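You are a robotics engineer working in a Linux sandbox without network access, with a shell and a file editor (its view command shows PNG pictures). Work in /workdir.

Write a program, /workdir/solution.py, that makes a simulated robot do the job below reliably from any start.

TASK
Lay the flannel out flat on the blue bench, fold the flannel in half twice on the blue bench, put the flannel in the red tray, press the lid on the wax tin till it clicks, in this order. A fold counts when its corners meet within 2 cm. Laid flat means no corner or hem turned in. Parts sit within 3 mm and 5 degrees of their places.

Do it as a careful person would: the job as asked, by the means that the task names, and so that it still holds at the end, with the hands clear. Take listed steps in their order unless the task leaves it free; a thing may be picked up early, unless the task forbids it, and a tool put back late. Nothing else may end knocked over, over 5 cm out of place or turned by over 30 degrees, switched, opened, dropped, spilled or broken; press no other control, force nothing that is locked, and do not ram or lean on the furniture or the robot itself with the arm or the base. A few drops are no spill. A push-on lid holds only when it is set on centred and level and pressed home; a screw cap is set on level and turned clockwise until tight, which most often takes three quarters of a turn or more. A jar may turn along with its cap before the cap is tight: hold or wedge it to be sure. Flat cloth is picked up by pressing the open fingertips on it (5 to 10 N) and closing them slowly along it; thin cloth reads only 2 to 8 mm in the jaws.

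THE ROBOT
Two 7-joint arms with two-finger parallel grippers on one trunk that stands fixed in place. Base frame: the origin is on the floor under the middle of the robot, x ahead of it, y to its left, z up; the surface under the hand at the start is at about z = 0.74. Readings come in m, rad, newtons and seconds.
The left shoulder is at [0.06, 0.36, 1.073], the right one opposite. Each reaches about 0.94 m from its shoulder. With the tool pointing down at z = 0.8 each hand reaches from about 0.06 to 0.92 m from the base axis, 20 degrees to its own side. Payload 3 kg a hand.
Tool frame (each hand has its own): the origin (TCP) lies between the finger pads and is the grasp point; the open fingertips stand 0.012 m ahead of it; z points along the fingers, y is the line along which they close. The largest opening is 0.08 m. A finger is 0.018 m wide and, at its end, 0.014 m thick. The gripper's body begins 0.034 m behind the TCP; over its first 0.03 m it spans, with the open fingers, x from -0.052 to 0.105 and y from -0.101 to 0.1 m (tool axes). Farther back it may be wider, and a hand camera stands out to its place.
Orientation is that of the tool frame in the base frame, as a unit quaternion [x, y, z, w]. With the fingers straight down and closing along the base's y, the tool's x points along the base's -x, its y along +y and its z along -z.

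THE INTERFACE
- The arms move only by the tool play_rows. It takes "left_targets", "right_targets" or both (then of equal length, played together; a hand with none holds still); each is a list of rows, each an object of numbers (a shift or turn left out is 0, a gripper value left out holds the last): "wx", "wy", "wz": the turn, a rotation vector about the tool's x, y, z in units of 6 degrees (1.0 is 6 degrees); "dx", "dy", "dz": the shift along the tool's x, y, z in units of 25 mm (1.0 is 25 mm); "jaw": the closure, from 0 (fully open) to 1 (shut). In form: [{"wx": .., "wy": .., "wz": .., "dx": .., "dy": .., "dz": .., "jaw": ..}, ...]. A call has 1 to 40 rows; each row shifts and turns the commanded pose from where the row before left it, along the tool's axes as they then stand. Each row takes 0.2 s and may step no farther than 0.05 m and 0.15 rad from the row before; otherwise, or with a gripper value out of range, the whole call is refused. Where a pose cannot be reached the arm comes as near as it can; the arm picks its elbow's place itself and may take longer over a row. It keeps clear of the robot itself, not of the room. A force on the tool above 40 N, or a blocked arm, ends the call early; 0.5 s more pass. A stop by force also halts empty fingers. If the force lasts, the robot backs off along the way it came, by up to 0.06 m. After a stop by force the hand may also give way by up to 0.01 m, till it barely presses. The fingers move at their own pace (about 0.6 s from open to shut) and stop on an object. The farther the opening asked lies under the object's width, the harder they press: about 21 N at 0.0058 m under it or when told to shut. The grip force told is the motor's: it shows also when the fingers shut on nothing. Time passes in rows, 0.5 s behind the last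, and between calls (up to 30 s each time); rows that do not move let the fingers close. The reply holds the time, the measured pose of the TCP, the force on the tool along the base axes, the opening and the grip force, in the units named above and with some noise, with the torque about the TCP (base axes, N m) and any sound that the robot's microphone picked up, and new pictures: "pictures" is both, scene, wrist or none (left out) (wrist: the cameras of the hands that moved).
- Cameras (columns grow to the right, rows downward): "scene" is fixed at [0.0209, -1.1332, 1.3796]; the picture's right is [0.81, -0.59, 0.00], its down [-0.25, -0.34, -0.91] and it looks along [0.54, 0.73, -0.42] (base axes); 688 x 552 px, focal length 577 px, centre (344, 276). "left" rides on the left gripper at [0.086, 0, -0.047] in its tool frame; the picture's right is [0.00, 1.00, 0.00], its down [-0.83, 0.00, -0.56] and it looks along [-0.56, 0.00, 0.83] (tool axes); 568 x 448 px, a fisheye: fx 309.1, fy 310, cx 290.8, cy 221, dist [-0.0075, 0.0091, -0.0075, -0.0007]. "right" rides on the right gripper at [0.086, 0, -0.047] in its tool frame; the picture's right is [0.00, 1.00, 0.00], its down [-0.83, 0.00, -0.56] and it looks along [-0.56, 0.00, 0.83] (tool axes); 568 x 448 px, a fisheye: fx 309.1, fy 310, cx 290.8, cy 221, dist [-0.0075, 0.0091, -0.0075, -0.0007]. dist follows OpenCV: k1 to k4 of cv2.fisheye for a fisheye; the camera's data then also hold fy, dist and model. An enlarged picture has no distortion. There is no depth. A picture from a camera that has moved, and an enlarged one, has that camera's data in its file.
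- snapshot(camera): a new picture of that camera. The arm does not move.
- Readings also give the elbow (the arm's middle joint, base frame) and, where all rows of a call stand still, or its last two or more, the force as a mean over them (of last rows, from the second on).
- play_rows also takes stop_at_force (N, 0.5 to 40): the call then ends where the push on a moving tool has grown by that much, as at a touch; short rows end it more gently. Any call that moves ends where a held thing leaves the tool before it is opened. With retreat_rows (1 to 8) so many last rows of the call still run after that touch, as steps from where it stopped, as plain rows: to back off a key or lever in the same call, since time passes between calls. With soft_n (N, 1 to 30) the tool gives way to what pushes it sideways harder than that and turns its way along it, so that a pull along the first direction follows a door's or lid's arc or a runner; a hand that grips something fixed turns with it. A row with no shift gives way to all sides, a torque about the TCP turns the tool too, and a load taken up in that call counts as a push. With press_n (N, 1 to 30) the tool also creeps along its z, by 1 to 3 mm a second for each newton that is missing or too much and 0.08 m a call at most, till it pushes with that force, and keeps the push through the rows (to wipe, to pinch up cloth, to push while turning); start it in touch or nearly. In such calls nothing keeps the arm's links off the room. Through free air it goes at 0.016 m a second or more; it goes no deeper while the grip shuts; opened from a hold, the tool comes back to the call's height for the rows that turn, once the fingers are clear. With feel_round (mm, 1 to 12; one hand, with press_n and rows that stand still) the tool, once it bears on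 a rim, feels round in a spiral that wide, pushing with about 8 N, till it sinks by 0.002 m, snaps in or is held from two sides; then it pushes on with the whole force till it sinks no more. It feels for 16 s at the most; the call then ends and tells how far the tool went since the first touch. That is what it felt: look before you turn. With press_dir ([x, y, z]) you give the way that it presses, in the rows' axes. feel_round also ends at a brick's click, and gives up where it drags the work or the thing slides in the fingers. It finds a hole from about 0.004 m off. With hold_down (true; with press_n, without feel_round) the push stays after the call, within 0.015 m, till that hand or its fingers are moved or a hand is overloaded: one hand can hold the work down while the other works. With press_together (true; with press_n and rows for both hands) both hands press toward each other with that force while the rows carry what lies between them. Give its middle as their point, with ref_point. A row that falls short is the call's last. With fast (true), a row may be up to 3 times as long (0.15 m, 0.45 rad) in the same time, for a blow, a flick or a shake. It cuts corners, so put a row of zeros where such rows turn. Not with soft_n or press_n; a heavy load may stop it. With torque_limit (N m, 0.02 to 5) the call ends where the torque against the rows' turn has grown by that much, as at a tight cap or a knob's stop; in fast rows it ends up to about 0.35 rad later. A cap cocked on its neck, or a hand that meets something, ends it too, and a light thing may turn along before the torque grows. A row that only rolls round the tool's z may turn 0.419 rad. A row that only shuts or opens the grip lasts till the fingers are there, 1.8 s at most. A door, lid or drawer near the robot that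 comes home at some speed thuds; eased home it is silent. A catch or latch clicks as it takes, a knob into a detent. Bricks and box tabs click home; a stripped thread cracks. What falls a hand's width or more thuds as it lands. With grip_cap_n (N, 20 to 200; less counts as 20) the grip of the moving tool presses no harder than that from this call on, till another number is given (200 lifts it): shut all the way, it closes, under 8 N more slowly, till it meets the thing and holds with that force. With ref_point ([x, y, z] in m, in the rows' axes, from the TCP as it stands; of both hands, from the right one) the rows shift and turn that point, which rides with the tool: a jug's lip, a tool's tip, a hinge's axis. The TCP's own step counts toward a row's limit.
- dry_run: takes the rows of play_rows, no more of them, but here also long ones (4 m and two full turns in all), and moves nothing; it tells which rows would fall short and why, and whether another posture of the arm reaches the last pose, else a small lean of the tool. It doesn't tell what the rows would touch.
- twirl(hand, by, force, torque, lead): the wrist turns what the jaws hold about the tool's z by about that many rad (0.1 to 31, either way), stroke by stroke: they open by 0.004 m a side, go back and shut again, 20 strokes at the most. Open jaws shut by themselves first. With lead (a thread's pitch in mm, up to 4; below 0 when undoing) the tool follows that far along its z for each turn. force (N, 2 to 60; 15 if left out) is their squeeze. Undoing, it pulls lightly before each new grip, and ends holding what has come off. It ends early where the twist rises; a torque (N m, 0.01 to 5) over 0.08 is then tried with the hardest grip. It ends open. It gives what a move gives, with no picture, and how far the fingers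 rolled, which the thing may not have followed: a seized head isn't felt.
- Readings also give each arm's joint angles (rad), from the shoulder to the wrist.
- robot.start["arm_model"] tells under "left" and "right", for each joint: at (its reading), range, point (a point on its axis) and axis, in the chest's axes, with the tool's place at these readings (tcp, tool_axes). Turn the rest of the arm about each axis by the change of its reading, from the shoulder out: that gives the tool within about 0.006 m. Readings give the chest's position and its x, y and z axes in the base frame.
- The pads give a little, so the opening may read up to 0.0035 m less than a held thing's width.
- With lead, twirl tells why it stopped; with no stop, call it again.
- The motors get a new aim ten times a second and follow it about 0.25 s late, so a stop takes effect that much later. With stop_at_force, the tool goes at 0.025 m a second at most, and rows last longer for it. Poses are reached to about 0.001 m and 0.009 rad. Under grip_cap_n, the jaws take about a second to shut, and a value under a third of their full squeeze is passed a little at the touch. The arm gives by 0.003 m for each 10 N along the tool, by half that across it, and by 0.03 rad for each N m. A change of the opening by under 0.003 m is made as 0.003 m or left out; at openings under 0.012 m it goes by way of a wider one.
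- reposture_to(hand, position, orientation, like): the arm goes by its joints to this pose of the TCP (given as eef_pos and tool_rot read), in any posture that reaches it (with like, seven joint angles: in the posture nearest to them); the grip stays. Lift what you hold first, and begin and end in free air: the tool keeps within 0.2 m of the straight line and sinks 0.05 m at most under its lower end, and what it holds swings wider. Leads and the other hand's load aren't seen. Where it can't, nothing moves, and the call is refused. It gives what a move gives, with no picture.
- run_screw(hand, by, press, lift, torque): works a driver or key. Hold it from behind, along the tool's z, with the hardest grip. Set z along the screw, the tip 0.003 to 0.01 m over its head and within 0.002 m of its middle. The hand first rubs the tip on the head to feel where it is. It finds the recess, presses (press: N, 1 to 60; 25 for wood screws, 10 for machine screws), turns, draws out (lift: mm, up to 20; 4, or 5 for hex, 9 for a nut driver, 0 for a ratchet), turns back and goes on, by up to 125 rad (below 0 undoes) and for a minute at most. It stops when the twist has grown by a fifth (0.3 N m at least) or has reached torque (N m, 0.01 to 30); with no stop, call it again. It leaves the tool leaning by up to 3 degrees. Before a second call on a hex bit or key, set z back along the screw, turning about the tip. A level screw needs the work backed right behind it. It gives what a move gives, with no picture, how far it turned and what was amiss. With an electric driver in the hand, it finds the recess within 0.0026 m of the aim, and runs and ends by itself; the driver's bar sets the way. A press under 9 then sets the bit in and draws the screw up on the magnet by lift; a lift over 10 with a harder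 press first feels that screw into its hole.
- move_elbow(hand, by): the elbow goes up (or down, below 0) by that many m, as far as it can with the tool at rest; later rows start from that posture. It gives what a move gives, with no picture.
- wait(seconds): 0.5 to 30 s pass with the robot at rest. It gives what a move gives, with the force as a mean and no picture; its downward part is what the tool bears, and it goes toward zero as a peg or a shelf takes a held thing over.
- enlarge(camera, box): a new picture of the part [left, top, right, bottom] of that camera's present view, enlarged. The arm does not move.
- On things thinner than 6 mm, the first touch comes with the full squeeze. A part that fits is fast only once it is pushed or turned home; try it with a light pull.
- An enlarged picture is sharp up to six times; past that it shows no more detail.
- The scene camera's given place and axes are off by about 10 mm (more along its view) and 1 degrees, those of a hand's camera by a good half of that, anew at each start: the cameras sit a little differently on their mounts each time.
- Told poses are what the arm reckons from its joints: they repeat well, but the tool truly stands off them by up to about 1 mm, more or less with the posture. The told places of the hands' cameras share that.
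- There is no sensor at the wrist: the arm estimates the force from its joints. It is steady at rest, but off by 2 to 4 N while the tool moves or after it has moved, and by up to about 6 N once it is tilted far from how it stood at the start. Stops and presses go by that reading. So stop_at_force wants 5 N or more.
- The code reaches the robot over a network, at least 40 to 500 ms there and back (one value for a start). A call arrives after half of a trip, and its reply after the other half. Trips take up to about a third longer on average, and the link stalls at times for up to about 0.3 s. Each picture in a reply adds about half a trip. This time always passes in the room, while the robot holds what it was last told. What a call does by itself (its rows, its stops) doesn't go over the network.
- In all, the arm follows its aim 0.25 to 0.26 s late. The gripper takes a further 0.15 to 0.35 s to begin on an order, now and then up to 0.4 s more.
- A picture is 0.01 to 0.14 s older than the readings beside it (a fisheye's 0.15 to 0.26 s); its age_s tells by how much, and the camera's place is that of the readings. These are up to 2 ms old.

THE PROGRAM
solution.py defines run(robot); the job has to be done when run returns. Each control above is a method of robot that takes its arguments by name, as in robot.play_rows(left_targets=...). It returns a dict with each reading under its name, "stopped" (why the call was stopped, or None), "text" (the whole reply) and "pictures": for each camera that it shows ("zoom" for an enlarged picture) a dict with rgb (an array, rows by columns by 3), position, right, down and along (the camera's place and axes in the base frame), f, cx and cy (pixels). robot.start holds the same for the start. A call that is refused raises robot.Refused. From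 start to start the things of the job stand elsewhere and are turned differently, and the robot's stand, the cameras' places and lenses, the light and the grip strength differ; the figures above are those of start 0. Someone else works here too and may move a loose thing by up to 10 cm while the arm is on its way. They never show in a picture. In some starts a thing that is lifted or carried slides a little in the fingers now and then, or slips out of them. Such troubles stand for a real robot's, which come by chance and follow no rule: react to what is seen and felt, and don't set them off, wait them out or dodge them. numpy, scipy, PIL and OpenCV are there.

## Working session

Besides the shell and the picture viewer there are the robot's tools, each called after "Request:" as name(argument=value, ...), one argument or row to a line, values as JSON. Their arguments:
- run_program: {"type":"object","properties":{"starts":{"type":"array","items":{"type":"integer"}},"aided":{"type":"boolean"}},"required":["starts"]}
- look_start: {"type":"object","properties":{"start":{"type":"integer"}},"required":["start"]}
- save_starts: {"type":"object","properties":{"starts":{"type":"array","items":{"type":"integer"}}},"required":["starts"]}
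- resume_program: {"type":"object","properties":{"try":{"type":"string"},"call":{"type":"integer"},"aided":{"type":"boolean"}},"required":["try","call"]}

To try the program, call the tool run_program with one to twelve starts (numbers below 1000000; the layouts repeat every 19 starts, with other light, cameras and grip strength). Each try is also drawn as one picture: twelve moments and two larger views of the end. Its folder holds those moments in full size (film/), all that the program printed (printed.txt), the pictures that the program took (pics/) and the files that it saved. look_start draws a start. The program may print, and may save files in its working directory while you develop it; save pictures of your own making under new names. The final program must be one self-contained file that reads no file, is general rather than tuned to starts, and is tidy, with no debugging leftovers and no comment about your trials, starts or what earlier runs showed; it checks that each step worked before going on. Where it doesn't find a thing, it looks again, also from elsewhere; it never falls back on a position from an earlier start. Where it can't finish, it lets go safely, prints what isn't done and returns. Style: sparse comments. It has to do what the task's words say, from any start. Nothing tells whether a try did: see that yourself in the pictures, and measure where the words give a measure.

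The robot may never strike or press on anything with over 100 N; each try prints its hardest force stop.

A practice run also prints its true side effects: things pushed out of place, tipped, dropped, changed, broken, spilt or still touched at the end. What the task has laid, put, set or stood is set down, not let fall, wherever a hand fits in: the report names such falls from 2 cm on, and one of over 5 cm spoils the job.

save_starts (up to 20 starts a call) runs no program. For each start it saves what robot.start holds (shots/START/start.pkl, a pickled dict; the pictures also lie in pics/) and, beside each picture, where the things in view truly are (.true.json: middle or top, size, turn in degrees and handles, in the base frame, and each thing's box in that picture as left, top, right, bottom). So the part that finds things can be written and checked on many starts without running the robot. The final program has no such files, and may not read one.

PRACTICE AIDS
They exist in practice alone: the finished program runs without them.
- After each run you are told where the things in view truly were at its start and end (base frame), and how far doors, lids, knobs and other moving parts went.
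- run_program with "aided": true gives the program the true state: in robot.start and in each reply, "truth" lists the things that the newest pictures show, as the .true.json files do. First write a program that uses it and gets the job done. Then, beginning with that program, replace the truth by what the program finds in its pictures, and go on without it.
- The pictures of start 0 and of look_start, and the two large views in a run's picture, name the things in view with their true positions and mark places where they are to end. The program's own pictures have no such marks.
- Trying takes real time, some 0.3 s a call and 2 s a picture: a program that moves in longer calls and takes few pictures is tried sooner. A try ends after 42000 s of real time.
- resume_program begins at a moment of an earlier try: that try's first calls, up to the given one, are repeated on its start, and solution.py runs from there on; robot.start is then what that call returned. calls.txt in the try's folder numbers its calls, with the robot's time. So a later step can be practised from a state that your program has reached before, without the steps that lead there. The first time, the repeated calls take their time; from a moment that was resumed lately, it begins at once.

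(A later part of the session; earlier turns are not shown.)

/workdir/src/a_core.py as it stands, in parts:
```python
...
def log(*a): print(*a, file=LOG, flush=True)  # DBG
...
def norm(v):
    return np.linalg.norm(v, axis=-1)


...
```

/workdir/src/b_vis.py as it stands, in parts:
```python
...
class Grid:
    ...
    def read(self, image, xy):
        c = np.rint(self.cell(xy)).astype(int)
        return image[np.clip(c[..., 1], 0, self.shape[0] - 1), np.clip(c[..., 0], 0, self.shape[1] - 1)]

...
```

```bash
cd /workdir; sed -n 1,251p src/d_plan.py
```

```text
# ---------------------------------------------------------------- planning

# A grasp is a spot and the direction along which the fingers close. It lies this far from an edge
# that runs beside the fingers, and this far from one that the outer finger stands on.
BESIDE, BEYOND = 0.012, PINCH / 2 + 0.0105
# A corner that is pinched may stay turned in, so the fingers keep this much farther off.
SPARED = 0.03
# A corner that falls this far short of its place is turned in.
BLUNT = 0.0135
# A turned corner that is higher than this stands up; a lower one is likely to be tucked under.
STANDING = 0.0055


class Bench:
    """What is known of the bench: its near edge and where the tray, the tin and the lid stand."""

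    grid = Grid([0.2, -0.78], [1.02, 0.52], 0.002)

    def __init__(self, edge):
        # The hands keep this side of far, for the wall behind the bench.
        self.edge, self.far = edge, edge + BENCH_DEPTH - 0.13
        self.tray = self.tin = self.lid = None

    def update(self, views):
        """Takes in new views; forgets the tray's place where they speak against it."""
        right_side = Grid([self.edge, -0.75], [0.92, 0.15], 0.002)
        for name, spot, height, least in (('lid', spot_lid, LID_HEIGHT, 0.06), ('tin', spot_tin, TIN_HEIGHT, 0.2)):
            place, score = max((spot(v, right_side, BENCH + height) for v in views), key=lambda found: found[1])
            if score > least:
                setattr(self, name, place)
        self.update_tray(views)
        if self.tray:
            self.map_room()

    def update_tray(self, views):
        grid = Grid([self.edge, -0.3], [1.0, 0.6], 0.002)
        evidence = tray_evidence(views, grid)
        middle, turn, share = find_tray(evidence, grid)
        self.tray and log('TRAYFIT %.3f' % (share - evidence[self.to_tray(grid.xy) < 0].mean()))  # DBG
        if share > 0.85:
            self.tray = middle, turn
        elif self.tray and share > evidence[self.to_tray(grid.xy) < 0].mean() + 0.07:
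            self.tray = None

    def map_room(self):
        """Maps the room for cloth on the bench, and for fingers, which also fit into the tray."""
        to_tray = self.to_tray(self.grid.xy)
        to_tin, to_lid = (norm(self.grid.xy - (9 if p is None else p)) - LID_RADIUS for p in (self.tin, self.lid))
        self.room = np.minimum.reduce([to_tray - 0.007, to_tin + 0.007, to_lid])
        self.finger_room = np.minimum.reduce([np.abs(to_tray + 0.007) - 0.007, self.grid.xy[..., 0] - self.edge + 0.005, to_tin, to_lid])

    def to_tray(self, xy):
        return to_box(xy - self.tray[0], self.tray[1], TRAY_SIZE)

    def room_for(self, middles, turn, size, passing=False):
        """The room round a rectangle at each of the middles; below 0 by as much as it overlaps something."""
        corners = np.array(list(product((-0.5, 0.5), repeat=2)))
        own, trays = (corners * s @ heading(np.array([t, t + 90])) for s, t in ((size, turn), (TRAY_SIZE, self.tray[1])))
        # A brushed tin slides aside, whereas the tray turns into the way of what catches its corner.
        discs = [(self.tin, TIN_RADIUS + (-0.005 if passing else 0.007)), (self.lid, LID_RADIUS), (self.tray[0], TRAY_SIZE / 2 + 0.007)]
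        discs += [(self.tray[0] + corner, 0.007) for corner in trays]
        return np.min([to_box(centre - middles, turn, size) - radius for centre, radius in discs if centre is not None]
                      + [self.to_tray(middles + corner) - 0.007 for corner in own], 0)

    def fingers_fit(self, p):
        tips = p[:2] + np.outer(np.linspace(-1, 1, 5), (PINCH / 2 + 0.008) * heading(p[3] + 90))
        return self.grid.read(self.finger_room, tips).min() > 0.014

    def in_reach(self, poses):
        return all(p[0] < self.far and spare_reach(h, p[:2], p[2], leaning(h, p)[4]) > 0 for h, p in poses.items())

    def free_line(self, hand):
        """The start and the end of a long free strip for one hand to draw the flannel along and two to take it up from."""
        middles = Grid([self.edge + 0.08, -0.3], [self.edge + 0.36, 0.1], 0.02).xy.reshape(-1, 1, 1, 1, 2)
        along = np.outer([0.26, 0.32, 0.38, 0.44], np.linspace(-0.5, 0.5, 9))[..., None]
        spots = (middles + along * heading(np.arange(0, 360, 10))[:, None, None]).reshape(-1, 9, 2)
        start, end = spots[:, 0], spots[:, -1]
        near, far = (end + back * unit(start - end) for back in (0.03, 0.21))
        room = np.minimum(self.grid.read(self.room, spots), spots[..., 0] - self.edge).min(1)
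        later = np.max([np.min([spare_reach('left', a, TOUCH), spare_reach('right', b, TOUCH), arm_gap(a, b) - 0.13], 0)
                        for a, b in ((near, far), (far, near))], 0)
        above = np.max([spare_reach(hand, start, HANG, lean) for lean in (-30, 0, 30)], 0)
        spare = np.min([spare_reach(hand, end, TOUCH), above, later, self.far - spots[..., 0].max(1)], 0)
        astray = norm((near + far) / 2 - [self.edge + 0.2, -0.08])
        best = np.argmax(5 * norm(end - start) + ease(room - 0.04, 0.025) + ease(spare, 0.02) - 5 * astray)
        return start[best], end[best]

    def sites(self, pair, size, turns, way, then, need, lead, run_up, low):
        """Where to let go of a piece that is dragged along way * heading(turn), as pairs, the best first.

        size is the piece's length and width, lead how far it reaches ahead of the hands; then are the
        spots (behind the hands, to their left) that the left and the right hand will have to reach next,
        need how much that counts, and low the stretch about the end of their way where the fingers are low.
        """
        length, width = size
        middles = Grid([self.edge, -0.45], [min(0.84, self.far - 0.01), 0.12], 0.004).xy.reshape(-1, 2)
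        fingers = []
        for hand, yaw in zip(HANDS, pair.yaws):
            outward = SIDE[hand] * (pair.span + pair.slack() * np.array([0, 1])) / 2
            fingers += [(u, v) + t * heading(yaw + 90) for u in np.linspace(*low, 8) for v in outward for t in (-0.031, 0, 0.031)]
        found = []
        for turn in turns:
            axes = np.array([way * heading(turn), heading(turn + 90)])
            last = middles + np.outer([1, -1], (pair.span + pair.slack()) / 2 * axes[1])[:, None]
            coming = middles + (np.array(then) * [-1, 1] @ axes)[:, None]
            spare, later = (np.min([spare_reach(h, p, TOUCH) for h, p in zip(HANDS, spots)], 0) for spots in (last, coming))
            for hand in HANDS:
                start = middles - (length + 0.05) * axes[0] + SIDE[hand] * pair.span / 2 * axes[1]
                above = np.max([spare_reach(hand, start, TOUCH + length, lean) for lean in (-30, 0, 30)], 0)
                later = np.min([later, above, self.far - start[:, 0]], 0)
            ok = np.flatnonzero(spare > 0.002)
            spots = middles[ok, None] + np.array(fingers) @ axes
            ok = ok[np.minimum(self.grid.read(self.room, spots), spots[..., 0] - self.edge + 0.02).min(1) > 0.012]
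            if not len(ok):
                continue
            centres = middles[ok] + (lead - length / 2) * axes[0]
            nearest = centres[:, 0] - np.abs(axes[:, 0]) @ size / 2
            room = np.minimum(self.room_for(centres, turn, size), nearest - self.edge - 0.008)
            swept = self.room_for(centres - (length + run_up) / 2 * axes[0], turn, (run_up, width), True)
            score = (ease(room, 0.012) + np.minimum(room, 0) / 0.008 + 0.5 * ease(swept, 0.012) + np.minimum(swept, 0) / 0.003
                     + 0.3 * ease(spare[ok], 0.015) + need * (ease(later[ok], 0.015) + ease(arm_gap(*coming[:, ok]) - 0.115, 0.005))
                     - 0.004 * abs(turn) - 1.5 * nearest - 0.8 * np.abs(middles[ok, 1]))
            k = np.argmax(score)
            found.append((score[k], pair.but(middle=middles[ok[k]], turn=turn)))
            found[-1][1].__class__.told = {**getattr(Pair, 'told', {}), turn: (score[k], middles[ok[k]], turn, way, pair.span, 'room', room[k], swept[k], 'spare', spare[ok[k]], later[ok[k]])}  # DBG
        [log('SITE', *[a if isinstance(a, str) else np.round(a, 3) for a in Pair.told[p.turn]]) for _, p in sorted(found, key=lambda site: -site[0])[:1]]  # DBG
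        return [site for _, site in sorted(found, key=lambda site: -site[0])]

    def fitting(self, cloth, *grasps):
        """The pair that takes two grasps, if the arms can."""
        poses = sorted((pose(spot, TOUCH, bearing(closing) - 90) for spot, closing in grasps), key=lambda p: -p[1])
        if not all(cloth.under(p) > 0.004 and self.fingers_fit(p) for p in poses):
            return None
        for order in (poses, poses[::-1]):
            pair = Pair.of(*order)
            # Each camera points away from the other hand, or at the robot.
            pair.yaws = wrap(pair.yaws + [70, -70], 180) - [70, -70]
            if (all(spare_reach(h, p[:2], TOUCH) > 0.001 for h, p in zip(HANDS, order))
                    and pair.clear() and pair.but(span=pair.span - 0.8 * pair.slack()).clear()):
                return pair
        return None


def ease(margin, scale):
    """Rises with a margin and levels off at 0 once there is plenty of it."""
    x = margin / scale
    return np.where(x > 0, -np.exp(-np.abs(x)), x - 1)


def corner_grasps(tip, way):
    """The grasps at a corner that close along and across the hem that runs the given way."""
    hem, side = tip.arms[way], tip.arms[-way]
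    start = tip.point + hem * SPARED
    return (start + hem * BEYOND + side * BESIDE, hem), (start + hem * BESIDE + side * BEYOND, side)


def edge_grasps(cloth, index):
    """The grasps at a point of the outline that close along and across it."""
    point, along = (a[index % len(a)] for a in (cloth.line, cloth.along))
    inward = heading(bearing(along) + 90)
    return (point + inward * BESIDE, along), (point + inward * BEYOND, inward)


def whole_hem_holds(cloth):
    """Holds at two clean corners with a hem between them, as (merit, grasp, other grasp)."""
    corners = [tip for tip in cloth.tips if tip.square]
    for tip, end, way in product(corners, corners, (-1, 1)):
        run, length = cloth.hem(tip, way), (end.index - tip.index) * way % len(cloth.line)
        if length < run + 15 and abs(length / 1000 - CLOTH) < 0.03:
            merit = 1.0 - 200 * (tip.wavy + end.wavy) + min(run, 330) / 1000
            for (i, a), (j, b) in product(enumerate(corner_grasps(tip, way)), enumerate(corner_grasps(end, -way))):
                yield merit - (0.4 if i != j else 0.1 * (1 - i)), a, b


def hem_holds(cloth):
    """Holds on a straight stretch of the outline that runs from a tip; a clean corner is best."""
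    for tip, way in product(cloth.tips, (-1, 1)):
        for length in range(min(cloth.hem(tip, way), 330) - 45, 170, -10):
            stretch = cloth.line[(tip.index + way * np.arange(20, length + 20)) % len(cloth.line)]
            if tip.square:
                first, merit = corner_grasps(tip, way), min(cloth.hem(tip, -way), 100) / 2000
            elif to_segment(stretch, stretch[0], stretch[-1]).max() < 0.008:
                first, merit = (edge_grasps(cloth, tip.index + way * 55)[0], edge_grasps(cloth, tip.index + way * 40)[1]), -0.08
            else:
                continue
            for a, b, bonus in zip(first, edge_grasps(cloth, tip.index + way * length), (0, 0.03)):
                yield merit + bonus + length / 1000, a, b


def rim_grasps(cloth):
    """Grasps just inside the outline, as (merit, grasp); best where it lies low, as a single layer does, and at corners."""
    ends = [(t.index, 0.05 if t.square else 0.02) for t in cloth.tips] + [(k, 0) for k in range(0, len(cloth.line), 40)]
    inside = cloth.grid.xy[::2, ::2][cloth.depth[::2, ::2] > 0.009]
    corners = np.array([t.point for t in cloth.tips if t.square]).reshape(-1, 2)
    for k, bonus in ends:
        near = inside[norm(inside - cloth.line[k]) < 0.075]
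        for closing in heading(np.arange(0, 180, 30)):
            tips = near[:, None] + np.outer([-1, 1], (PINCH / 2 + 0.003) * closing)
            spared = (norm(tips[:, :, None] - corners) > SPARED + 0.008).all((1, 2))
            fit = near[spared & (cloth.grid.read(cloth.depth, tips).min(1) > 0.009)]
            if len(fit):
                away = norm(fit - cloth.line[k])
                spot = fit[away.argmin()]
                yield bonus - away.min() - 4 * cloth.height_near(spot), (spot, closing)


def rim_holds(cloth):
    """Holds well apart on the rim; on a wide footprint, both on one side of it."""
    grasps = list(rim_grasps(cloth))
    for i, (merit, a) in enumerate(grasps):
        for other, b in grasps[:i]:
            apart = norm(a[0] - b[0])
            if 0.13 < apart < 0.36:
                athwart = max(cloth.grid.read(cloth.depth, (a[0] + b[0]) / 2) - 0.04, 0) * (cloth.area > 0.49 * CLOTH ** 2)
                yield 0.6 * min(apart, 0.28) + merit + other - 4 * athwart, a, b


def folded(cloth, folds):
    """The footprint's corners, a long side first, if it is that of the flannel laid flat and folded so many times."""
    corners, stray = cloth.quad()
    sides = norm(np.roll(corners, -1, 0) - corners)
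    first = int(sides[1::2].sum() > sides[::2].sum())
    corners, sides = np.roll(corners, -first, 0), np.roll(sides, -first)
    blunt = norm(cloth.line[:, None] - corners).min(0)
    off = sides - CLOTH * np.tile([(1, 1), (1, 0.5), (0.5, 0.5)][folds], 2)
    skew = abs(norm(corners[0] - corners[2]) - norm(corners[1] - corners[3]))
    log('SHAPE', folds, 'off', off, 'stray %.4f blunt %.4f skew %.4f area %.3f' % (stray, blunt.max(), skew, cloth.area / CLOTH ** 2), corners.round(3).tolist())  # DBG
    fine = -0.016 < off.min() and off.max() < 0.012 and stray < 0.0115 and skew < 0.025 and blunt.max() < BLUNT
    if folds == 2:
        fine = fine and off.min() > -0.009 and stray < 0.0095 and blunt.max() < 0.012
    fine and folds and log('RIDGE %.1f' % cloth.ridge(), blunt)  # DBG
    return corners if fine and (folds == 0 or cloth.ridge() < 8) else None


def corners_out(cloth, corners, leeway):
    """Whether no corner is turned in, going by its own hems and by the whole outline; the leeway is for standing ones."""
    short, height = np.array([cloth.curl(corner) for corner in corners]).T
    faults = (short + norm(cloth.line[:, None] - corners).min(0)) / 2
    log('CORNERS', faults, height, leeway)  # DBG
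    return (faults < 0.0078 + leeway * np.where(height > STANDING, 1, 0.2)).all()


def turned_corner(cloth):
    """The corners of a flannel that lies flat but for one that is turned in a little, that one first."""
    corners, stray = cloth.quad()
    blunt = norm(cloth.line[:, None] - corners).min(0)
    square = np.abs(norm(np.roll(corners, -1, 0) - corners) - CLOTH).max() < 0.025
    if square and stray < 0.025 and 0.0105 < blunt.max() < 0.03:
        return np.roll(corners, -blunt.argmax(), 0)
```

View /workdir/runs/065_start142/d17_285.png

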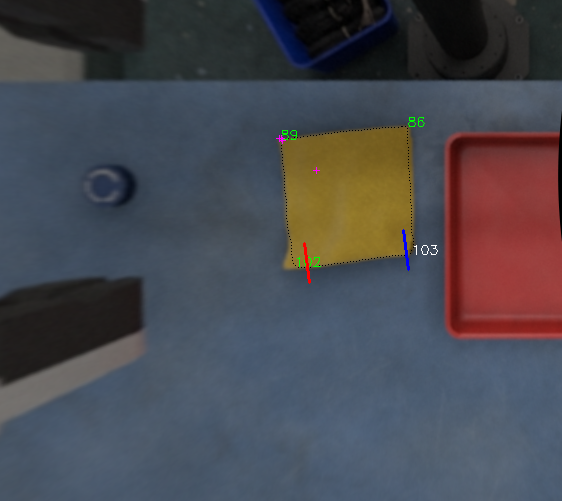

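```bash
cd /workdir; cat > dev/gq.py <<'E'
import sys,glob,re,ast,numpy as np
rows=[]
for d in sorted(glob.glob(f'runs/{sys.argv[1]}*')):
    L=open(d+'/log.txt').read().splitlines()
    for i,l in enumerate(L):
        if l.startswith('HOLD fold 0'):
            w=None;last=None;sh='';rid='';ws=[]
            for m in L[i+1:]:
                if m.startswith('#') and ' w0' in m:
                    x=re.findall(r' w(0\.\d+)',m)
                    if w is None: w=x
                    if x and max(map(float,x))<0.008: ws=x
                if m.startswith('    TRUE'): last=np.array(ast.literal_eval(m[9:m.index(']]')+2]))
                if m.startswith('SHAPE 1'): sh=m[8:m.index('area')]
                if m.startswith('RIDGE'): rid=m[:10]
                if m.startswith('STAGE'): break
            D=np.linalg.norm(last[:,None]-last[None],axis=2)
            pr=[]
            for a in range(4):
                b=np.argmin(D[a]+np.eye(4)[a])
                if last[a,2]<last[b,2] or (last[a,2]==last[b,2] and a<b): pr.append((last[a,1],np.round((last[b]-last[a])*1e3).astype(int).tolist()))
            rows.append((round(float(w[0]),3),d[14:],m[:16],ws,[p for _,p in sorted(pr)],re.sub(' +',' ',sh),rid))
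for r in sorted(rows): print(*r)
E
python3 dev/gq.py 065 | cut -c1-220
cat > dev/fl2.py <<'E'
import sys,glob,re,numpy as np
S={'l':np.array([.06,.36]),'r':np.array([.06,-.36])}
stops=[];allp=[]
for d in sorted(glob.glob('runs/060*')+glob.glob('runs/065*')):
    L=open(d+'/log.txt').read().splitlines();n=0
    for l in L:
        if 'passed its limit' in l and l.startswith('#'):
            h='l' if '(left hand)' in l else 'r'
            p=np.array(re.search(' '+h+r':\[([^\]]*)\]',l).group(1).split(),float)
            stops.append((d[5:],h,round(np.linalg.norm(p[:2]-S[h]),3),round(p[2],3)))
from collections import Counter
for k,v in sorted(Counter((s[0],s[1],round(s[2],2),round(s[3],2)) for s in stops).items()): print(k,v)
E
python3 dev/fl2.py; grep -h RIDGE runs/065*/log.txt | cut -c1-10 | awk '{print $2}' | sort -n | tr '\n' ' '; grep RIDGE runs/065_start142/log.txt
```

```text
0.041 127 STAGE 1 call 274 ['0.0029', '0.0032'] [[1, -2, 1], [-3, -4, 1]] off [0.0026 0.0003 0.0058 0.001 ] stray 0.0042 blunt 0.0058 skew 0.0004  RIDGE 4.4 
0.041 142 STAGE 1 call 97  ['0.0027', '0.0027'] [[5, 6, 16], [-1, 0, 7]] off [0.0043 0.0002 0.0039 0.0005] stray 0.0032 blunt 0.0036 skew 0.0012  RIDGE 4.3 
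0.042 118 STAGE -1 call 15 ['0.0025', '0.0'] [[-330, -17, 5], [289, 17, 0]]  
0.042 129 STAGE 1 call 78  ['0.0026', '0.0026'] [[23, -4, 3], [-3, -5, 1]] off [ 0.0049 -0.0007 -0.0002 0.0005] stray 0.0053 blunt 0.0076 skew 0.0071  RIDGE 7.8 
0.042 132 STAGE 1 call 201 ['0.0025', '0.0025'] [[-1, -1, 2], [1, -2, 9]] off [ 0.0024 0.0013 -0.0021 -0.0012] stray 0.0032 blunt 0.0030 skew 0.0037  RIDGE 4.4 
0.042 135 STAGE 1 call 105 ['0.0027', '0.0027'] [[-1, 3, 1], [-2, 2, 2]] off [ 0.0045 0.0019 0.0038 -0.0003] stray 0.0037 blunt 0.0036 skew 0.0002  RIDGE 4.3 
0.042 136 STAGE -1 call 99 ['0.0024', '0.0026'] [[1, 14, 0], [-15, -20, 8]] off [-0.0032 -0.004 0.016 0.0005] stray 0.0121 blunt 0.0161 skew 0.0014  
0.042 139 STAGE 1 call 209 ['0.0026', '0.0022'] [[-4, 4, 0], [-1, 3, 6]] off [-0.0009 0.0007 0.0045 -0.0007] stray 0.0047 blunt 0.0054 skew 0.0043  RIDGE 4.6 
0.042 145 STAGE -1 call 73 ['0.0026', '0.0024'] [[24, -2, 1], [-2, -8, 7]] off [ 0.0069 -0.0033 -0.0017 0.0023] stray 0.0066 blunt 0.0090 skew 0.0095  RIDGE 12.6
0.042 145 STAGE 1 call 260 ['0.0026', '0.0026'] [[0, -3, 3], [-5, -1, 4]] off [0.0027 0.0001 0.0034 0.0007] stray 0.0033 blunt 0.0037 skew 0.0021  RIDGE 4.0 
0.042 149 STAGE 1 call 197 ['0.0026', '0.0026'] [[0, -2, 2], [-7, -5, 1]] off [ 0.0042 -0.0006 0.0035 0.0017] stray 0.0033 blunt 0.0050 skew 0.0020  RIDGE 4.0 
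0.042 93 STAGE 1 call 103 ['0.0022', '0.0025'] [[2, 0, 4], [-1, -5, 1]] off [ 0.004 0.001 0.0034 -0.0004] stray 0.0042 blunt 0.0051 skew 0.0049  RIDGE 4.7 
0.044 127 STAGE 1 call 130 ['0.0029', '0.0029'] [[-1, 0, 1], [-4, -4, 4]] off [ 0.0028 0.001 0.0016 -0.0004] stray 0.0037 blunt 0.0052 skew 0.0041  RIDGE 4.0 
0.044 139 STAGE 1 call 107 ['0.0026', '0.0026'] [[-1, 4, 2], [-18, -4, 4]] off [ 0.001 -0.0008 0.0012 -0.0014] stray 0.0047 blunt 0.0056 skew 0.0120  RIDGE 5.3 
0.045 118 STAGE 1 call 187 ['0.0025', '0.0025'] [[3, 3, 1], [-1, -3, 1]] off [ 0.0045 -0.0016 0.0034 0.0014] stray 0.0048 blunt 0.0047 skew 0.0005  RIDGE 4.5 
0.045 129 STAGE 1 call 153 ['0.0026', '0.0026'] [[-2, -2, 3], [-2, -2, 1]] off [ 0.0041 -0.0014 0.004 0.0009] stray 0.0033 blunt 0.0027 skew 0.0001  RIDGE 4.6 
0.045 132 STAGE 1 call 122 ['0.0027', '0.0027'] [[0, 4, 6], [-2, 4, 1]] off [ 0.0029 -0.0003 -0.0058 0.0001] stray 0.0035 blunt 0.0040 skew 0.0066  RIDGE 4.7 
0.045 132 STAGE 1 call 304 ['0.0025', '0.0025'] [[0, -2, 4], [-1, -5, 8]] off [ 0.0034 -0.0003 0.0015 0.0013] stray 0.0041 blunt 0.0039 skew 0.0011  RIDGE 4.6 
0.045 136 STAGE 1 call 132 ['0.0026', '0.0026'] [[-2, -1, 1], [2, -3, 12]] off [0.0068 0.0008 0.0038 0.0006] stray 0.0030 blunt 0.0045 skew 0.0018  RIDGE 4.5 
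0.045 141 STAGE 1 call 82  ['0.0026', '0.0024'] [[21, -10, 1], [-2, -12, 3]] off [ 0.0082 -0.0013 0.0017 -0.0004] stray 0.0094 blunt 0.0116 skew 0.0022  RIDGE 5.0 
0.045 142 STAGE 1 call 259 ['0.0028', '0.0027'] [[2, 2, 11], [-3, -2, 5]] off [0.0058 0.0005 0.0033 0.0012] stray 0.0033 blunt 0.0047 skew 0.0001  RIDGE 4.3 
0.045 145 STAGE -1 call 22 ['0.0024', '0.0026'] [[-2, 13, 2], [20, 17, 7]] off [ 0.0134 0.0012 0.0035 -0.001 ] stray 0.0127 blunt 0.0142 skew 0.0020  
0.045 93 STAGE 1 call 270 ['0.0025', '0.0023'] [[28, 1, 14], [0, -10, 2]] off [ 0.007 0.0034 0.0019 -0.0005] stray 0.0057 blunt 0.0070 skew 0.0060  RIDGE 4.9 
('060_start118', 'r', np.float64(0.32), np.float64(0.75)) 1
('060_start121', 'l', np.float64(0.52), np.float64(0.75)) 1
('060_start121', 'r', np.float64(0.34), np.float64(0.75)) 1
('060_start121', 'r', np.float64(0.36), np.float64(0.75)) 2
('060_start121', 'r', np.float64(0.36), np.float64(0.76)) 3
('060_start121', 'r', np.float64(0.38), np.float64(0.75)) 5
('060_start121', 'r', np.float64(0.4), np.float64(0.75)) 2
('060_start121', 'r', np.float64(0.4), np.float64(0.76)) 1
('060_start125', 'r', np.float64(0.39), np.float64(0.75)) 1
('060_start127', 'r', np.float64(0.42), np.float64(0.76)) 1
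('060_start127', 'r', np.float64(0.46), np.float64(0.75)) 1
('060_start129', 'r', np.float64(0.36), np.float64(0.76)) 1
('060_start129', 'r', np.float64(0.37), np.float64(0.75)) 3
('060_start131', 'r', np.float64(0.4), np.float64(0.76)) 1
('060_start131', 'r', np.float64(0.41), np.float64(0.75)) 1
('060_start131', 'r', np.float64(0.41), np.float64(0.76)) 1
('060_start132', 'l', np.float64(0.38), np.float64(0.75)) 1
('060_start132', 'l', np.float64(0.4), np.float64(0.75)) 1
('060_start132', 'r', np.float64(0.28), np.float64(0.75)) 1
('060_start132', 'r', np.float64(0.3), np.float64(0.75)) 2
('060_start132', 'r', np.float64(0.3), np.float64(0.76)) 2
('060_start132', 'r', np.float64(0.31), np.float64(0.75)) 1
('060_start132', 'r', np.float64(0.32), np.float64(0.75)) 3
('060_start132', 'r', np.float64(0.32), np.float64(0.76)) 2
('060_start132', 'r', np.float64(0.33), np.float64(0.76)) 3
('060_start132', 'r', np.float64(0.34), np.float64(0.75)) 5
('060_start132', 'r', np.float64(0.35), np.float64(0.75)) 9
('060_start132', 'r', np.float64(0.35), np.float64(0.76)) 7
('060_start132', 'r', np.float64(0.36), np.float64(0.75)) 7
('060_start132', 'r', np.float64(0.36), np.float64(0.76)) 1
('060_start132', 'r', np.float64(0.38), np.float64(0.75)) 1
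('060_start132', 'r', np.float64(0.4), np.float64(0.75)) 2
('060_start132', 'r', np.float64(0.4), np.float64(0.76)) 1
('065_start93', 'r', np.float64(0.33), np.float64(0.75)) 1
('065_start93', 'r', np.float64(0.33), np.float64(0.76)) 1
('065_start93', 'r', np.float64(0.34), np.float64(0.75)) 6
('065_start93', 'r', np.float64(0.34), np.float64(0.76)) 3
('065_start93', 'r', np.float64(0.38), np.float64(0.75)) 7
3.5 3.6 3.6 3.6 3.6 3.8 4.0 4.0 4.0 4.2 4.2 4.2 4.3 4.3 4.3 4.3 4.3 4.4 4.4 4.5 4.5 4.5 4.6 4.6 4.6 4.6 4.7 4.7 4.8 4.9 4.9 5.0 5.1 5.2 5.3 5.3 5.4 7.5 7.8 9.7 12.6 12.8 34.4 34.4 RIDGE 4.3 [0.0036 0.0036 0.0004 0.0023]
RIDGE 3.6 [0.0024 0.0052 0.0025 0.0029]
RIDGE 3.6 [0.0041 0.0046 0.0031 0.0036]
RIDGE 4.3 [0.0026 0.0047 0.0009 0.0001]
RIDGE 3.5 [0.0026 0.0064 0.0038 0.002 ]
RIDGE 3.6 [0.0052 0.0039 0.0031 0.0041]
```

```bash
cd /workdir; cat > dev/gr.py <<'E'
import sys,glob,re,ast,numpy as np
for want,hold in (('2','fold 1'),('3','stow')):
  print('---',hold)
  for d in sorted(glob.glob('runs/060*')+glob.glob('runs/065*')):
    last=None;prev=None;arch=''
    for l in open(d+'/log.txt'):
        if l.startswith('    TRUE'):
            last=np.array(ast.literal_eval(l[9:l.index(']]')+2]))
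        m=re.match(r'HOLD (fold \d|stow|\w+)',l)
        if m: prev=m.group(1)
        if l.startswith('MISHAP'): prev=None
        if l.startswith('ARCH'): arch=l.split()[1]
        if l.startswith('LAYERS'): arch+=' '+' '.join(l.split()[1:4])
        m=re.match(r'STAGE (-?\d) call (\d+)',l)
        if m and prev==hold and last is not None and m.group(1)==want:
            c=last[np.argsort(last[:,2])]
            D=np.linalg.norm(c[:,None]-c[None],axis=2);D2=np.linalg.norm(c[:,None,:2]-c[None,:,:2],axis=2)
            print(d[5:8],d[14:],m.group(2),'max %.0f xy %.0f'%(D.max()*1e3,D2.max()*1e3),np.round((c[1:]-c[0])*1e3).astype(int).tolist(),arch if want=='2' else '');arch=''
        if m: prev=None
E
python3 dev/gr.py; ls runs | cut -c1-3 | uniq -c | tail -12
```

```text
--- fold 1
065 118 215 max 16 xy 16 [[14, 4, 0], [0, -3, 1], [3, -4, 4]] 0.07 left 0.004 0.0047
065 127 155 max 13 xy 10 [[-5, 0, 1], [-8, 5, 4], [-7, 7, 8]] 0.07 left 0.0036 0.005
065 127 299 max 15 xy 15 [[14, -5, 0], [-1, -3, 2], [2, -4, 4]] 0.055 left 0.0036 0.0047
065 129 178 max 18 xy 17 [[-13, 1, 0], [-16, 2, 0], [-17, 4, 2]] 0.07 left 0.003 0.0045
065 132 331 max 14 xy 10 [[-7, 3, 0], [-10, -3, 3], [-7, 0, 12]] 0.07 left 0.0036 0.0046
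065 135 128 max 20 xy 19 [[-13, 3, 1], [-16, 2, 2], [-19, -2, 4]] 0.055 left 0.0037 0.0044
065 136 157 max 18 xy 13 [[7, -4, 0], [-4, -3, 1], [-4, 3, 13]] 0.07 left 0.0031 0.0047
065 141 112 max 24 xy 24 [[-5, 12, 0], [0, 1, 2], [14, -2, 6]] 0.055 left 0.004 0.0044
065 142 121 max 16 xy 13 [[-8, 1, 2], [-13, -3, 4], [-13, -3, 9]] 0.055 left 0.0035 0.0049
065 142 283 max 63 xy 63 [[39, 45, 0], [-2, -1, 2], [-2, -3, 6]] 0.07 left 0.0032 0.0046
065 93 128 max 10 xy 9 [[4, -2, 0], [-5, 1, 1], [-4, 2, 3]] 0.07 left 0.004 0.0047
--- stow
065 118 237 max 11 xy 11 [[9, 2, 0], [-2, 4, 2], [4, 1, 6]] 
065 127 176 max 11 xy 9 [[-7, 3, 0], [-7, 6, 2], [-2, 7, 8]] 
065 129 198 max 12 xy 12 [[-7, 1, 1], [-11, 5, 2], [-6, 3, 3]] 
065 135 149 max 6 xy 5 [[-4, -1, 2], [-5, 0, 3], [-4, -2, 4]] 
065 136 177 max 15 xy 9 [[-5, 3, 1], [-9, 2, 2], [-5, 6, 13]] 
065 142 141 max 10 xy 5 [[-4, -2, 4], [-5, -1, 5], [-2, -1, 10]] 
065 142 303 max 9 xy 8 [[-4, -4, 2], [-8, 1, 2], [-4, -3, 8]] 
065 93 149 max 10 xy 10 [[-5, 2, 1], [-8, 6, 2], [-2, 5, 3]] 
      1 054
     12 055
      1 056
      1 057
      1 058
      1 059
     12 060
      1 061
      1 062
      1 063
      1 064
     12 065
```

```bash
cd /workdir; grep -n "leave_crease(" tmp/src_v*/e_job.py | cut -c1-150; for r in $(ls runs | cut -c1-3 | uniq | tail -30); do f=$(ls -d runs/${r}_* | head -1)/solution.py; echo $r $(ls -d runs/${r}_* | wc -l) $(grep -h "leave_crease(" $f | grep -v def | head -3 | tr -s ' ' | tr '\n' ';' | cut -c1-170); done
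```

```text
tmp/src_v10/e_job.py:243:    def leave_crease(self, ahead, tip_over):
tmp/src_v10/e_job.py:472:        self.leave_crease(self.crease, self.stage == FLAT)
tmp/src_v10/e_job.py:532:        self.leave_crease(heading(tray[1]), True)
tmp/src_v11/e_job.py:252:    def leave_crease(self, ahead, tip_over):
tmp/src_v11/e_job.py:500:        self.leave_crease(self.crease, self.stage == FLAT)
tmp/src_v11/e_job.py:559:        self.leave_crease(heading(tray[1]), True)
tmp/src_v12/e_job.py:252:    def leave_crease(self, ahead, tip_over):
tmp/src_v12/e_job.py:502:        self.leave_crease(self.crease, self.stage == FLAT)
tmp/src_v12/e_job.py:561:        self.leave_crease(heading(tray[1]), True)
tmp/src_v13/e_job.py:268:    def leave_crease(self, ahead, tip_over):
tmp/src_v13/e_job.py:518:        self.leave_crease(self.crease, self.stage == FLAT)
tmp/src_v13/e_job.py:579:        self.leave_crease(heading(tray[1]), True)
tmp/src_v2/e_job.py:178:    def leave_crease(self, hands, ahead):
tmp/src_v2/e_job.py:373:        self.leave_crease(HANDS, unit(end.middle - start.middle))
tmp/src_v2/e_job.py:421:        self.leave_crease(['left'], ahead)
tmp/src_v3/e_job.py:180:    def leave_crease(self, hands, ahead):
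tmp/src_v3/e_job.py:384:        self.leave_crease(HANDS, unit(end.middle - start.middle))
tmp/src_v3/e_job.py:432:        self.leave_crease(['left'], ahead)
tmp/src_v4/e_job.py:186:    def leave_crease(self, ahead):
tmp/src_v4/e_job.py:396:        self.leave_crease(unit(end.middle - start.middle))
tmp/src_v5/e_job.py:213:    def leave_crease(self, ahead):
tmp/src_v5/e_job.py:428:        self.leave_crease(unit(end.middle - start.middle))
tmp/src_v6/e_job.py:213:    def leave_crease(self, ahead):
tmp/src_v6/e_job.py:428:        self.leave_crease(unit(end.middle - start.middle))
tmp/src_v7/e_job.py:221:    def leave_crease(self, ahead, tip_over):
tmp/src_v7/e_job.py:450:        self.leave_crease(self.crease, self.stage == FLAT)
tmp/src_v7/e_job.py:507:        self.leave_crease(heading(tray[1]), True)
tmp/src_v8/e_job.py:225:    def leave_crease(self, ahead, tip_over):
tmp/src_v8/e_job.py:452:        self.leave_crease(self.crease, self.stage == FLAT)
tmp/src_v8/e_job.py:512:        self.leave_crease(heading(tray[1]), True)
tmp/src_v9/e_job.py:248:    def leave_crease(self, ahead, tip_over):
tmp/src_v9/e_job.py:477:        self.leave_crease(self.crease, self.stage == FLAT)
tmp/src_v9/e_job.py:515:            self.leave_crease(-back, True)
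tmp/src_v9/e_job.py:541:        self.leave_crease(heading(tray[1]), True)
036 1 self.leave_crease(unit(end.middle - start.middle)); f.leave_crease(ahead);
037 1 self.leave_crease(unit(end.middle - start.middle)); f.leave_crease(ahead);
038 1 self.leave_crease(unit(end.middle - start.middle)); f.leave_crease(ahead);
039 1 self.leave_crease(unit(end.middle - start.middle)); f.leave_crease(ahead);
040 1 self.leave_crease(unit(end.middle - start.middle)); f.leave_crease(ahead);
041 1 self.leave_crease(unit(end.middle - start.middle));
042 1 self.leave_crease(unit(end.middle - start.middle)); f.leave_crease(ahead);
043 1 self.leave_crease(unit(end.middle - start.middle));
044 1 self.leave_crease(self.crease, self.stage == FLAT); self.leave_crease(heading(tray[1]), True);
045 12 self.leave_crease(self.crease, self.stage == FLAT); self.leave_crease(heading(tray[1]), True);
046 12 self.leave_crease(self.crease, self.stage == FLAT); self.leave_crease(heading(tray[1]), True);
047 1 self.leave_crease(self.crease, self.stage == FLAT); self.leave_crease(-back, True); self.leave_crease(heading(tray[1]), True);
048 1 self.leave_crease(self.crease, self.stage == FLAT); self.leave_crease(-back, True); self.leave_crease(heading(tray[1]), True);
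049 1 self.leave_crease(self.crease, self.stage == FLAT); self.leave_crease(-back, True); self.leave_crease(heading(tray[1]), True);
050 1 self.leave_crease(self.crease, self.stage == FLAT); self.leave_crease(-back, True); self.leave_crease(heading(tray[1]), True);
051 1 self.leave_crease(self.crease, self.stage == FLAT); self.leave_crease(-back, True); self.leave_crease(heading(tray[1]), True);
052 1 self.leave_crease(self.crease, self.stage == FLAT); self.leave_crease(-back, True); self.leave_crease(heading(tray[1]), True);
053 1 self.leave_crease(self.crease, self.stage == FLAT); self.leave_crease(-back, True); self.leave_crease(heading(tray[1]), True);
054 1 self.leave_crease(self.crease, self.stage == FLAT); self.leave_crease(-back, False); self.leave_crease(heading(tray[1]), True);
055 12 self.leave_crease(self.crease, self.stage == FLAT); self.leave_crease(heading(tray[1]), True);
056 1 self.leave_crease(self.crease, self.stage == FLAT); self.leave_crease(heading(tray[1]), True);
057 1 self.leave_crease(self.crease, self.stage == FLAT); self.leave_crease(heading(tray[1]), True);
058 1 self.leave_crease(self.crease, self.stage == FLAT); self.leave_crease(heading(tray[1]), True);
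059 1 self.leave_crease(self.crease, self.stage == FLAT); self.leave_crease(heading(tray[1]), True);
060 12 self.leave_crease(self.crease, self.stage == FLAT); self.leave_crease(heading(tray[1]), True);
061 1 self.leave_crease(self.crease, self.stage == FLAT); self.leave_crease(heading(tray[1]), True);
062 1 self.leave_crease(self.crease, self.stage == FLAT); self.leave_crease(heading(tray[1]), True);
063 1 self.leave_crease(self.crease, self.stage == FLAT); self.leave_crease(heading(tray[1]), True);
064 1 self.leave_crease(self.crease, self.stage == FLAT); self.leave_crease(heading(tray[1]), True);
065 12 self.leave_crease(self.crease, self.stage == FLAT); self.leave_crease(heading(tray[1]), True);
```

```bash
cd /workdir; nproc; for r in 060 065; do for d in runs/${r}_*; do python3 - $d <<'E'
import sys,re
L=open(sys.argv[1]+'/log.txt').read()
r=[float(x) for x in re.findall(r'real=([\d.]+)',L)];t=float(re.findall(r' t=([\d.]+) real',L)[-1]);n=L.count('\nSTAGE')
h=len(r)//2
print(sys.argv[1][5:],'calls',len(r),'real %.0f'%sum(r),'sim %.0f'%t,'ratio %.1f'%(sum(r)/t),'rounds',n,'min/round %.1f'%(sum(r)/n/60),'first/second half %.0f %.0f'%(sum(r[:h])/h,sum(r[h:])/(len(r)-h)))
E
done; done; cat src/f_lid.py
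```

```text
2
060_start114 calls 198 real 3372 sim 565 ratio 6.0 rounds 12 min/round 4.7 first/second half 18 16
060_start115 calls 125 real 2052 sim 312 ratio 6.6 rounds 7 min/round 4.9 first/second half 20 13
060_start118 calls 832 real 14862 sim 2232 ratio 6.7 rounds 50 min/round 5.0 first/second half 18 17
060_start119 calls 182 real 2834 sim 417 ratio 6.8 rounds 10 min/round 4.7 first/second half 18 13
060_start121 calls 437 real 7332 sim 1075 ratio 6.8 rounds 25 min/round 4.9 first/second half 17 17
060_start124 calls 148 real 2235 sim 337 ratio 6.6 rounds 8 min/round 4.7 first/second half 17 13
060_start125 calls 307 real 4677 sim 743 ratio 6.3 rounds 18 min/round 4.3 first/second half 17 14
060_start127 calls 869 real 14899 sim 2404 ratio 6.2 rounds 60 min/round 4.1 first/second half 18 17
060_start128 calls 348 real 5518 sim 907 ratio 6.1 rounds 20 min/round 4.6 first/second half 17 14
060_start129 calls 939 real 15688 sim 2394 ratio 6.6 rounds 60 min/round 4.4 first/second half 18 16
060_start131 calls 237 real 3879 sim 596 ratio 6.5 rounds 13 min/round 5.0 first/second half 18 15
060_start132 calls 1042 real 17190 sim 2522 ratio 6.8 rounds 60 min/round 4.8 first/second half 17 16
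065_start118 calls 214 real 6406 sim 559 ratio 11.5 rounds 14 min/round 7.6 first/second half 32 28
065_start127 calls 275 real 7957 sim 715 ratio 11.1 rounds 18 min/round 7.4 first/second half 28 30
065_start129 calls 234 real 6690 sim 585 ratio 11.4 rounds 15 min/round 7.4 first/second half 27 31
065_start132 calls 300 real 7775 sim 692 ratio 11.2 rounds 18 min/round 7.2 first/second half 25 27
065_start135 calls 209 real 6573 sim 543 ratio 12.1 rounds 14 min/round 7.8 first/second half 30 33
065_start136 calls 225 real 6433 sim 547 ratio 11.8 rounds 16 min/round 6.7 first/second half 29 28
065_start139 calls 230 real 6689 sim 594 ratio 11.3 rounds 14 min/round 8.0 first/second half 29 30
065_start141 calls 192 real 6449 sim 545 ratio 11.8 rounds 13 min/round 8.3 first/second half 30 37
065_start142 calls 279 real 7712 sim 673 ratio 11.5 rounds 19 min/round 6.8 first/second half 26 30
065_start145 calls 259 real 7496 sim 701 ratio 10.7 rounds 17 min/round 7.3 first/second half 31 27
065_start149 calls 236 real 6440 sim 593 ratio 10.9 rounds 17 min/round 6.3 first/second half 28 27
065_start93 calls 269 real 7275 sim 649 ratio 11.2 rounds 15 min/round 8.1 first/second half 27 27


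# ---------------------------------------------------------------- the lid

class Lid:
    HAND = 'right'
    GRIP = BENCH + 0.0145
    CARRY = GRIP + TIN_HEIGHT + 0.018
    SEATED = GRIP + TIN_HEIGHT - 0.0075

    def __init__(self, cell):
        self.cell, self.arms, self.bench = cell, cell.arms, cell.bench
        self.yaw = 0.0

    def over(self, xy, z, **options):
        return self.arms.move({self.HAND: pose(xy, z, self.yaw)}, spare=0, **options)

    def view(self, xy, z):
        return self.cell.views(self.over(xy, z, rest=2, pictures='wrist'))[0]

    def height(self):
        return self.arms.place(self.HAND)[2]

    def holding(self):
        return abs(self.arms.width(self.HAND) - 2 * LID_RADIUS) < 0.005

    def park(self):
        self.arms.move(*self.cell.route(Pair([0.42, -0.05], 0, 0.7, [0, 0]), 1.0), opening=0.08)

    def locate(self, name, find, z):
        """A thing's middle, from two opposite views, in which the camera's errors cancel."""
        near = getattr(self.bench, name)
        for _ in range(3 if near is not None else 0):
            easy, found = easy_yaw(self.HAND, near), []
            for self.yaw in sorted((easy - 90, easy + 90), key=lambda yaw: abs(yaw - self.yaw)):
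                found.append(find(self.view(near, z + 0.09), near, z))
            seen = [circle[:2] for circle in found if circle is not None]
            if not seen:
                break
            before, near = near, np.mean(seen, 0)
            log('FOUND', name, seen, near, {k: o['centre'] for k, o in self.arms.truth.items() if 'wax' in k})  # DBG
            if len(seen) == 2 and norm(seen[0] - seen[1]) < 0.012 and norm(near - before) < 0.02:
                setattr(self.bench, name, near)
                return near
        setattr(self.bench, name, None)
        self.cell.find_things()
        self.park()
        raise Mishap(f'the {name} is not to be seen')

    def in_hand(self, view, expected=None):
        """The middle of the lid's ring in the tool's axes, or None; its size tells its height."""
        tcp, turn = self.arms.place(self.HAND), self.arms.rotation(self.HAND)
        if expected is None:
            z = tcp[2] - self.GRIP + BENCH + LID_HEIGHT
            circle = find_lid(view, tcp[:2], z, 0.035)
        else:
            *rough, z = tcp + turn.apply(expected)
            circle = fit_lid(view, rough, z)
        if circle is not None and self.holding():
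            return turn.inv().apply(view.place + ([*circle[:2], z] - view.place) * LID_RING / circle[2] - tcp)

    def pick_up(self, lid, tin):
        """Grips the lid; returns how it lies in the fingers."""
        easy = easy_yaw(self.HAND, (lid + tin) / 2)
        self.yaw = easy + wrap(bearing(lid - tin) - easy, 180)
        circle = find_lid(self.view(lid, BENCH + 0.07), lid, BENCH + LID_HEIGHT)
        if circle is None or norm(circle[:2] - lid) > 0.007:
            raise Mishap('the lid has moved')
        self.over(lid, self.GRIP + 0.018)
        if self.over(lid, self.GRIP, stop_at_force=9)['stopped']:
            raise Mishap('something is in the way of the fingers')
        self.arms.jaws([self.HAND], 0, grip_cap_n=35)
        ring = self.in_hand(self.view(lid, self.GRIP + 0.002))
        if ring is None or norm(ring[:2]) > 0.012:
            raise Mishap('the grip on the lid is off')
        return ring

    def check_grip(self, view, ring):
        now = self.in_hand(view, ring)
        log('INHAND', ring, now)  # DBG
        if now is None or norm(now[:2] - ring[:2]) > 0.002 or abs(now[2] - ring[2]) > 0.003:
            raise Mishap('the lid has slipped')

    def set_on(self, lid, tin, ring):
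        self.over(lid, self.CARRY)
        view = self.view(tin + 0.06 * heading(self.yaw), self.CARRY)
        self.check_grip(view, ring)
        circle = find_tin(view, tin, BENCH + TIN_HEIGHT)
        if circle is None or norm(circle[:2] - tin) > 0.008:
            raise Mishap('the tin has moved')
        self.check_grip(self.view(tin, self.CARRY - 0.008), ring)
        self.over(tin, self.SEATED, step=0.003, stop_at_force=6)
        self.arms.stay([self.HAND], 4, press_n=7)
        if self.holding() and self.height() > self.SEATED + 0.002:
            self.arms.stay([self.HAND], 6, press_n=8, feel_round=3)
        if not self.holding() or self.height() > self.SEATED + 0.002:
            raise Mishap('the lid does not go on')

    def press_home(self):
        """Presses till it clicks: first in the grip, then with the shut fingers on its middle."""
        arms, hands = self.arms, [self.HAND]
        middle = arms.place(self.HAND)[:2]
        for force in (18, 30):
            if not arms.clicked:
                arms.stay(hands, 6, press_n=force)
        arms.jaws(hands, 0.075)
        self.over(middle, self.CARRY)
        if not arms.clicked:
            arms.jaws(hands, 0)
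            self.over(middle, self.SEATED + 0.008, stop_at_force=9)
            arms.stay(hands, 8, press_n=30)
            if not arms.clicked:
                arms.play({self.HAND: [dict(dz=0.04)] * 8})
            self.over(middle, self.CARRY)
            arms.jaws(hands, 0.08)

    def let_go(self):
        """Puts the lid back where it lay, if it is still held."""
        if self.arms.width(self.HAND) < 0.07:
            if self.holding():
                self.over(self.arms.place(self.HAND), self.CARRY + 0.01 if self.height() > self.GRIP + 0.01 else self.height())
                self.over(self.bench.lid, self.height())
                self.over(self.bench.lid, self.GRIP, stop_at_force=6)
            self.arms.jaws([self.HAND], 0.08)
        self.over(self.arms.place(self.HAND), max(self.height(), HOVER))

    def undone(self):
        return STEPS[-1:]

    def do(self):
        self.park()
        for _ in range(8):
            try:
                tin = self.locate('tin', find_tin, BENCH + TIN_HEIGHT)
                lid = self.locate('lid', find_lid, BENCH + LID_HEIGHT)
                ring = self.pick_up(lid, tin)
                self.arms.clicked = False
                self.set_on(lid, tin, ring)
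                break
            except Mishap as mishap:
                log('MISHAP', mishap)  # DBG
                trouble = mishap
                self.let_go()
        else:
            raise GiveUp(trouble)
        self.press_home()
        top = BENCH + TIN_HEIGHT + 0.003
        if find_lid(self.view(tin, top + 0.09), tin, top) is None or not self.arms.clicked:
            raise GiveUp('the lid has not clicked home')
        log('LID DONE', {k: (o['centre'], o['tilt']) for k, o in self.arms.truth.items() if 'wax' in k})  # DBG
        self.park()
```

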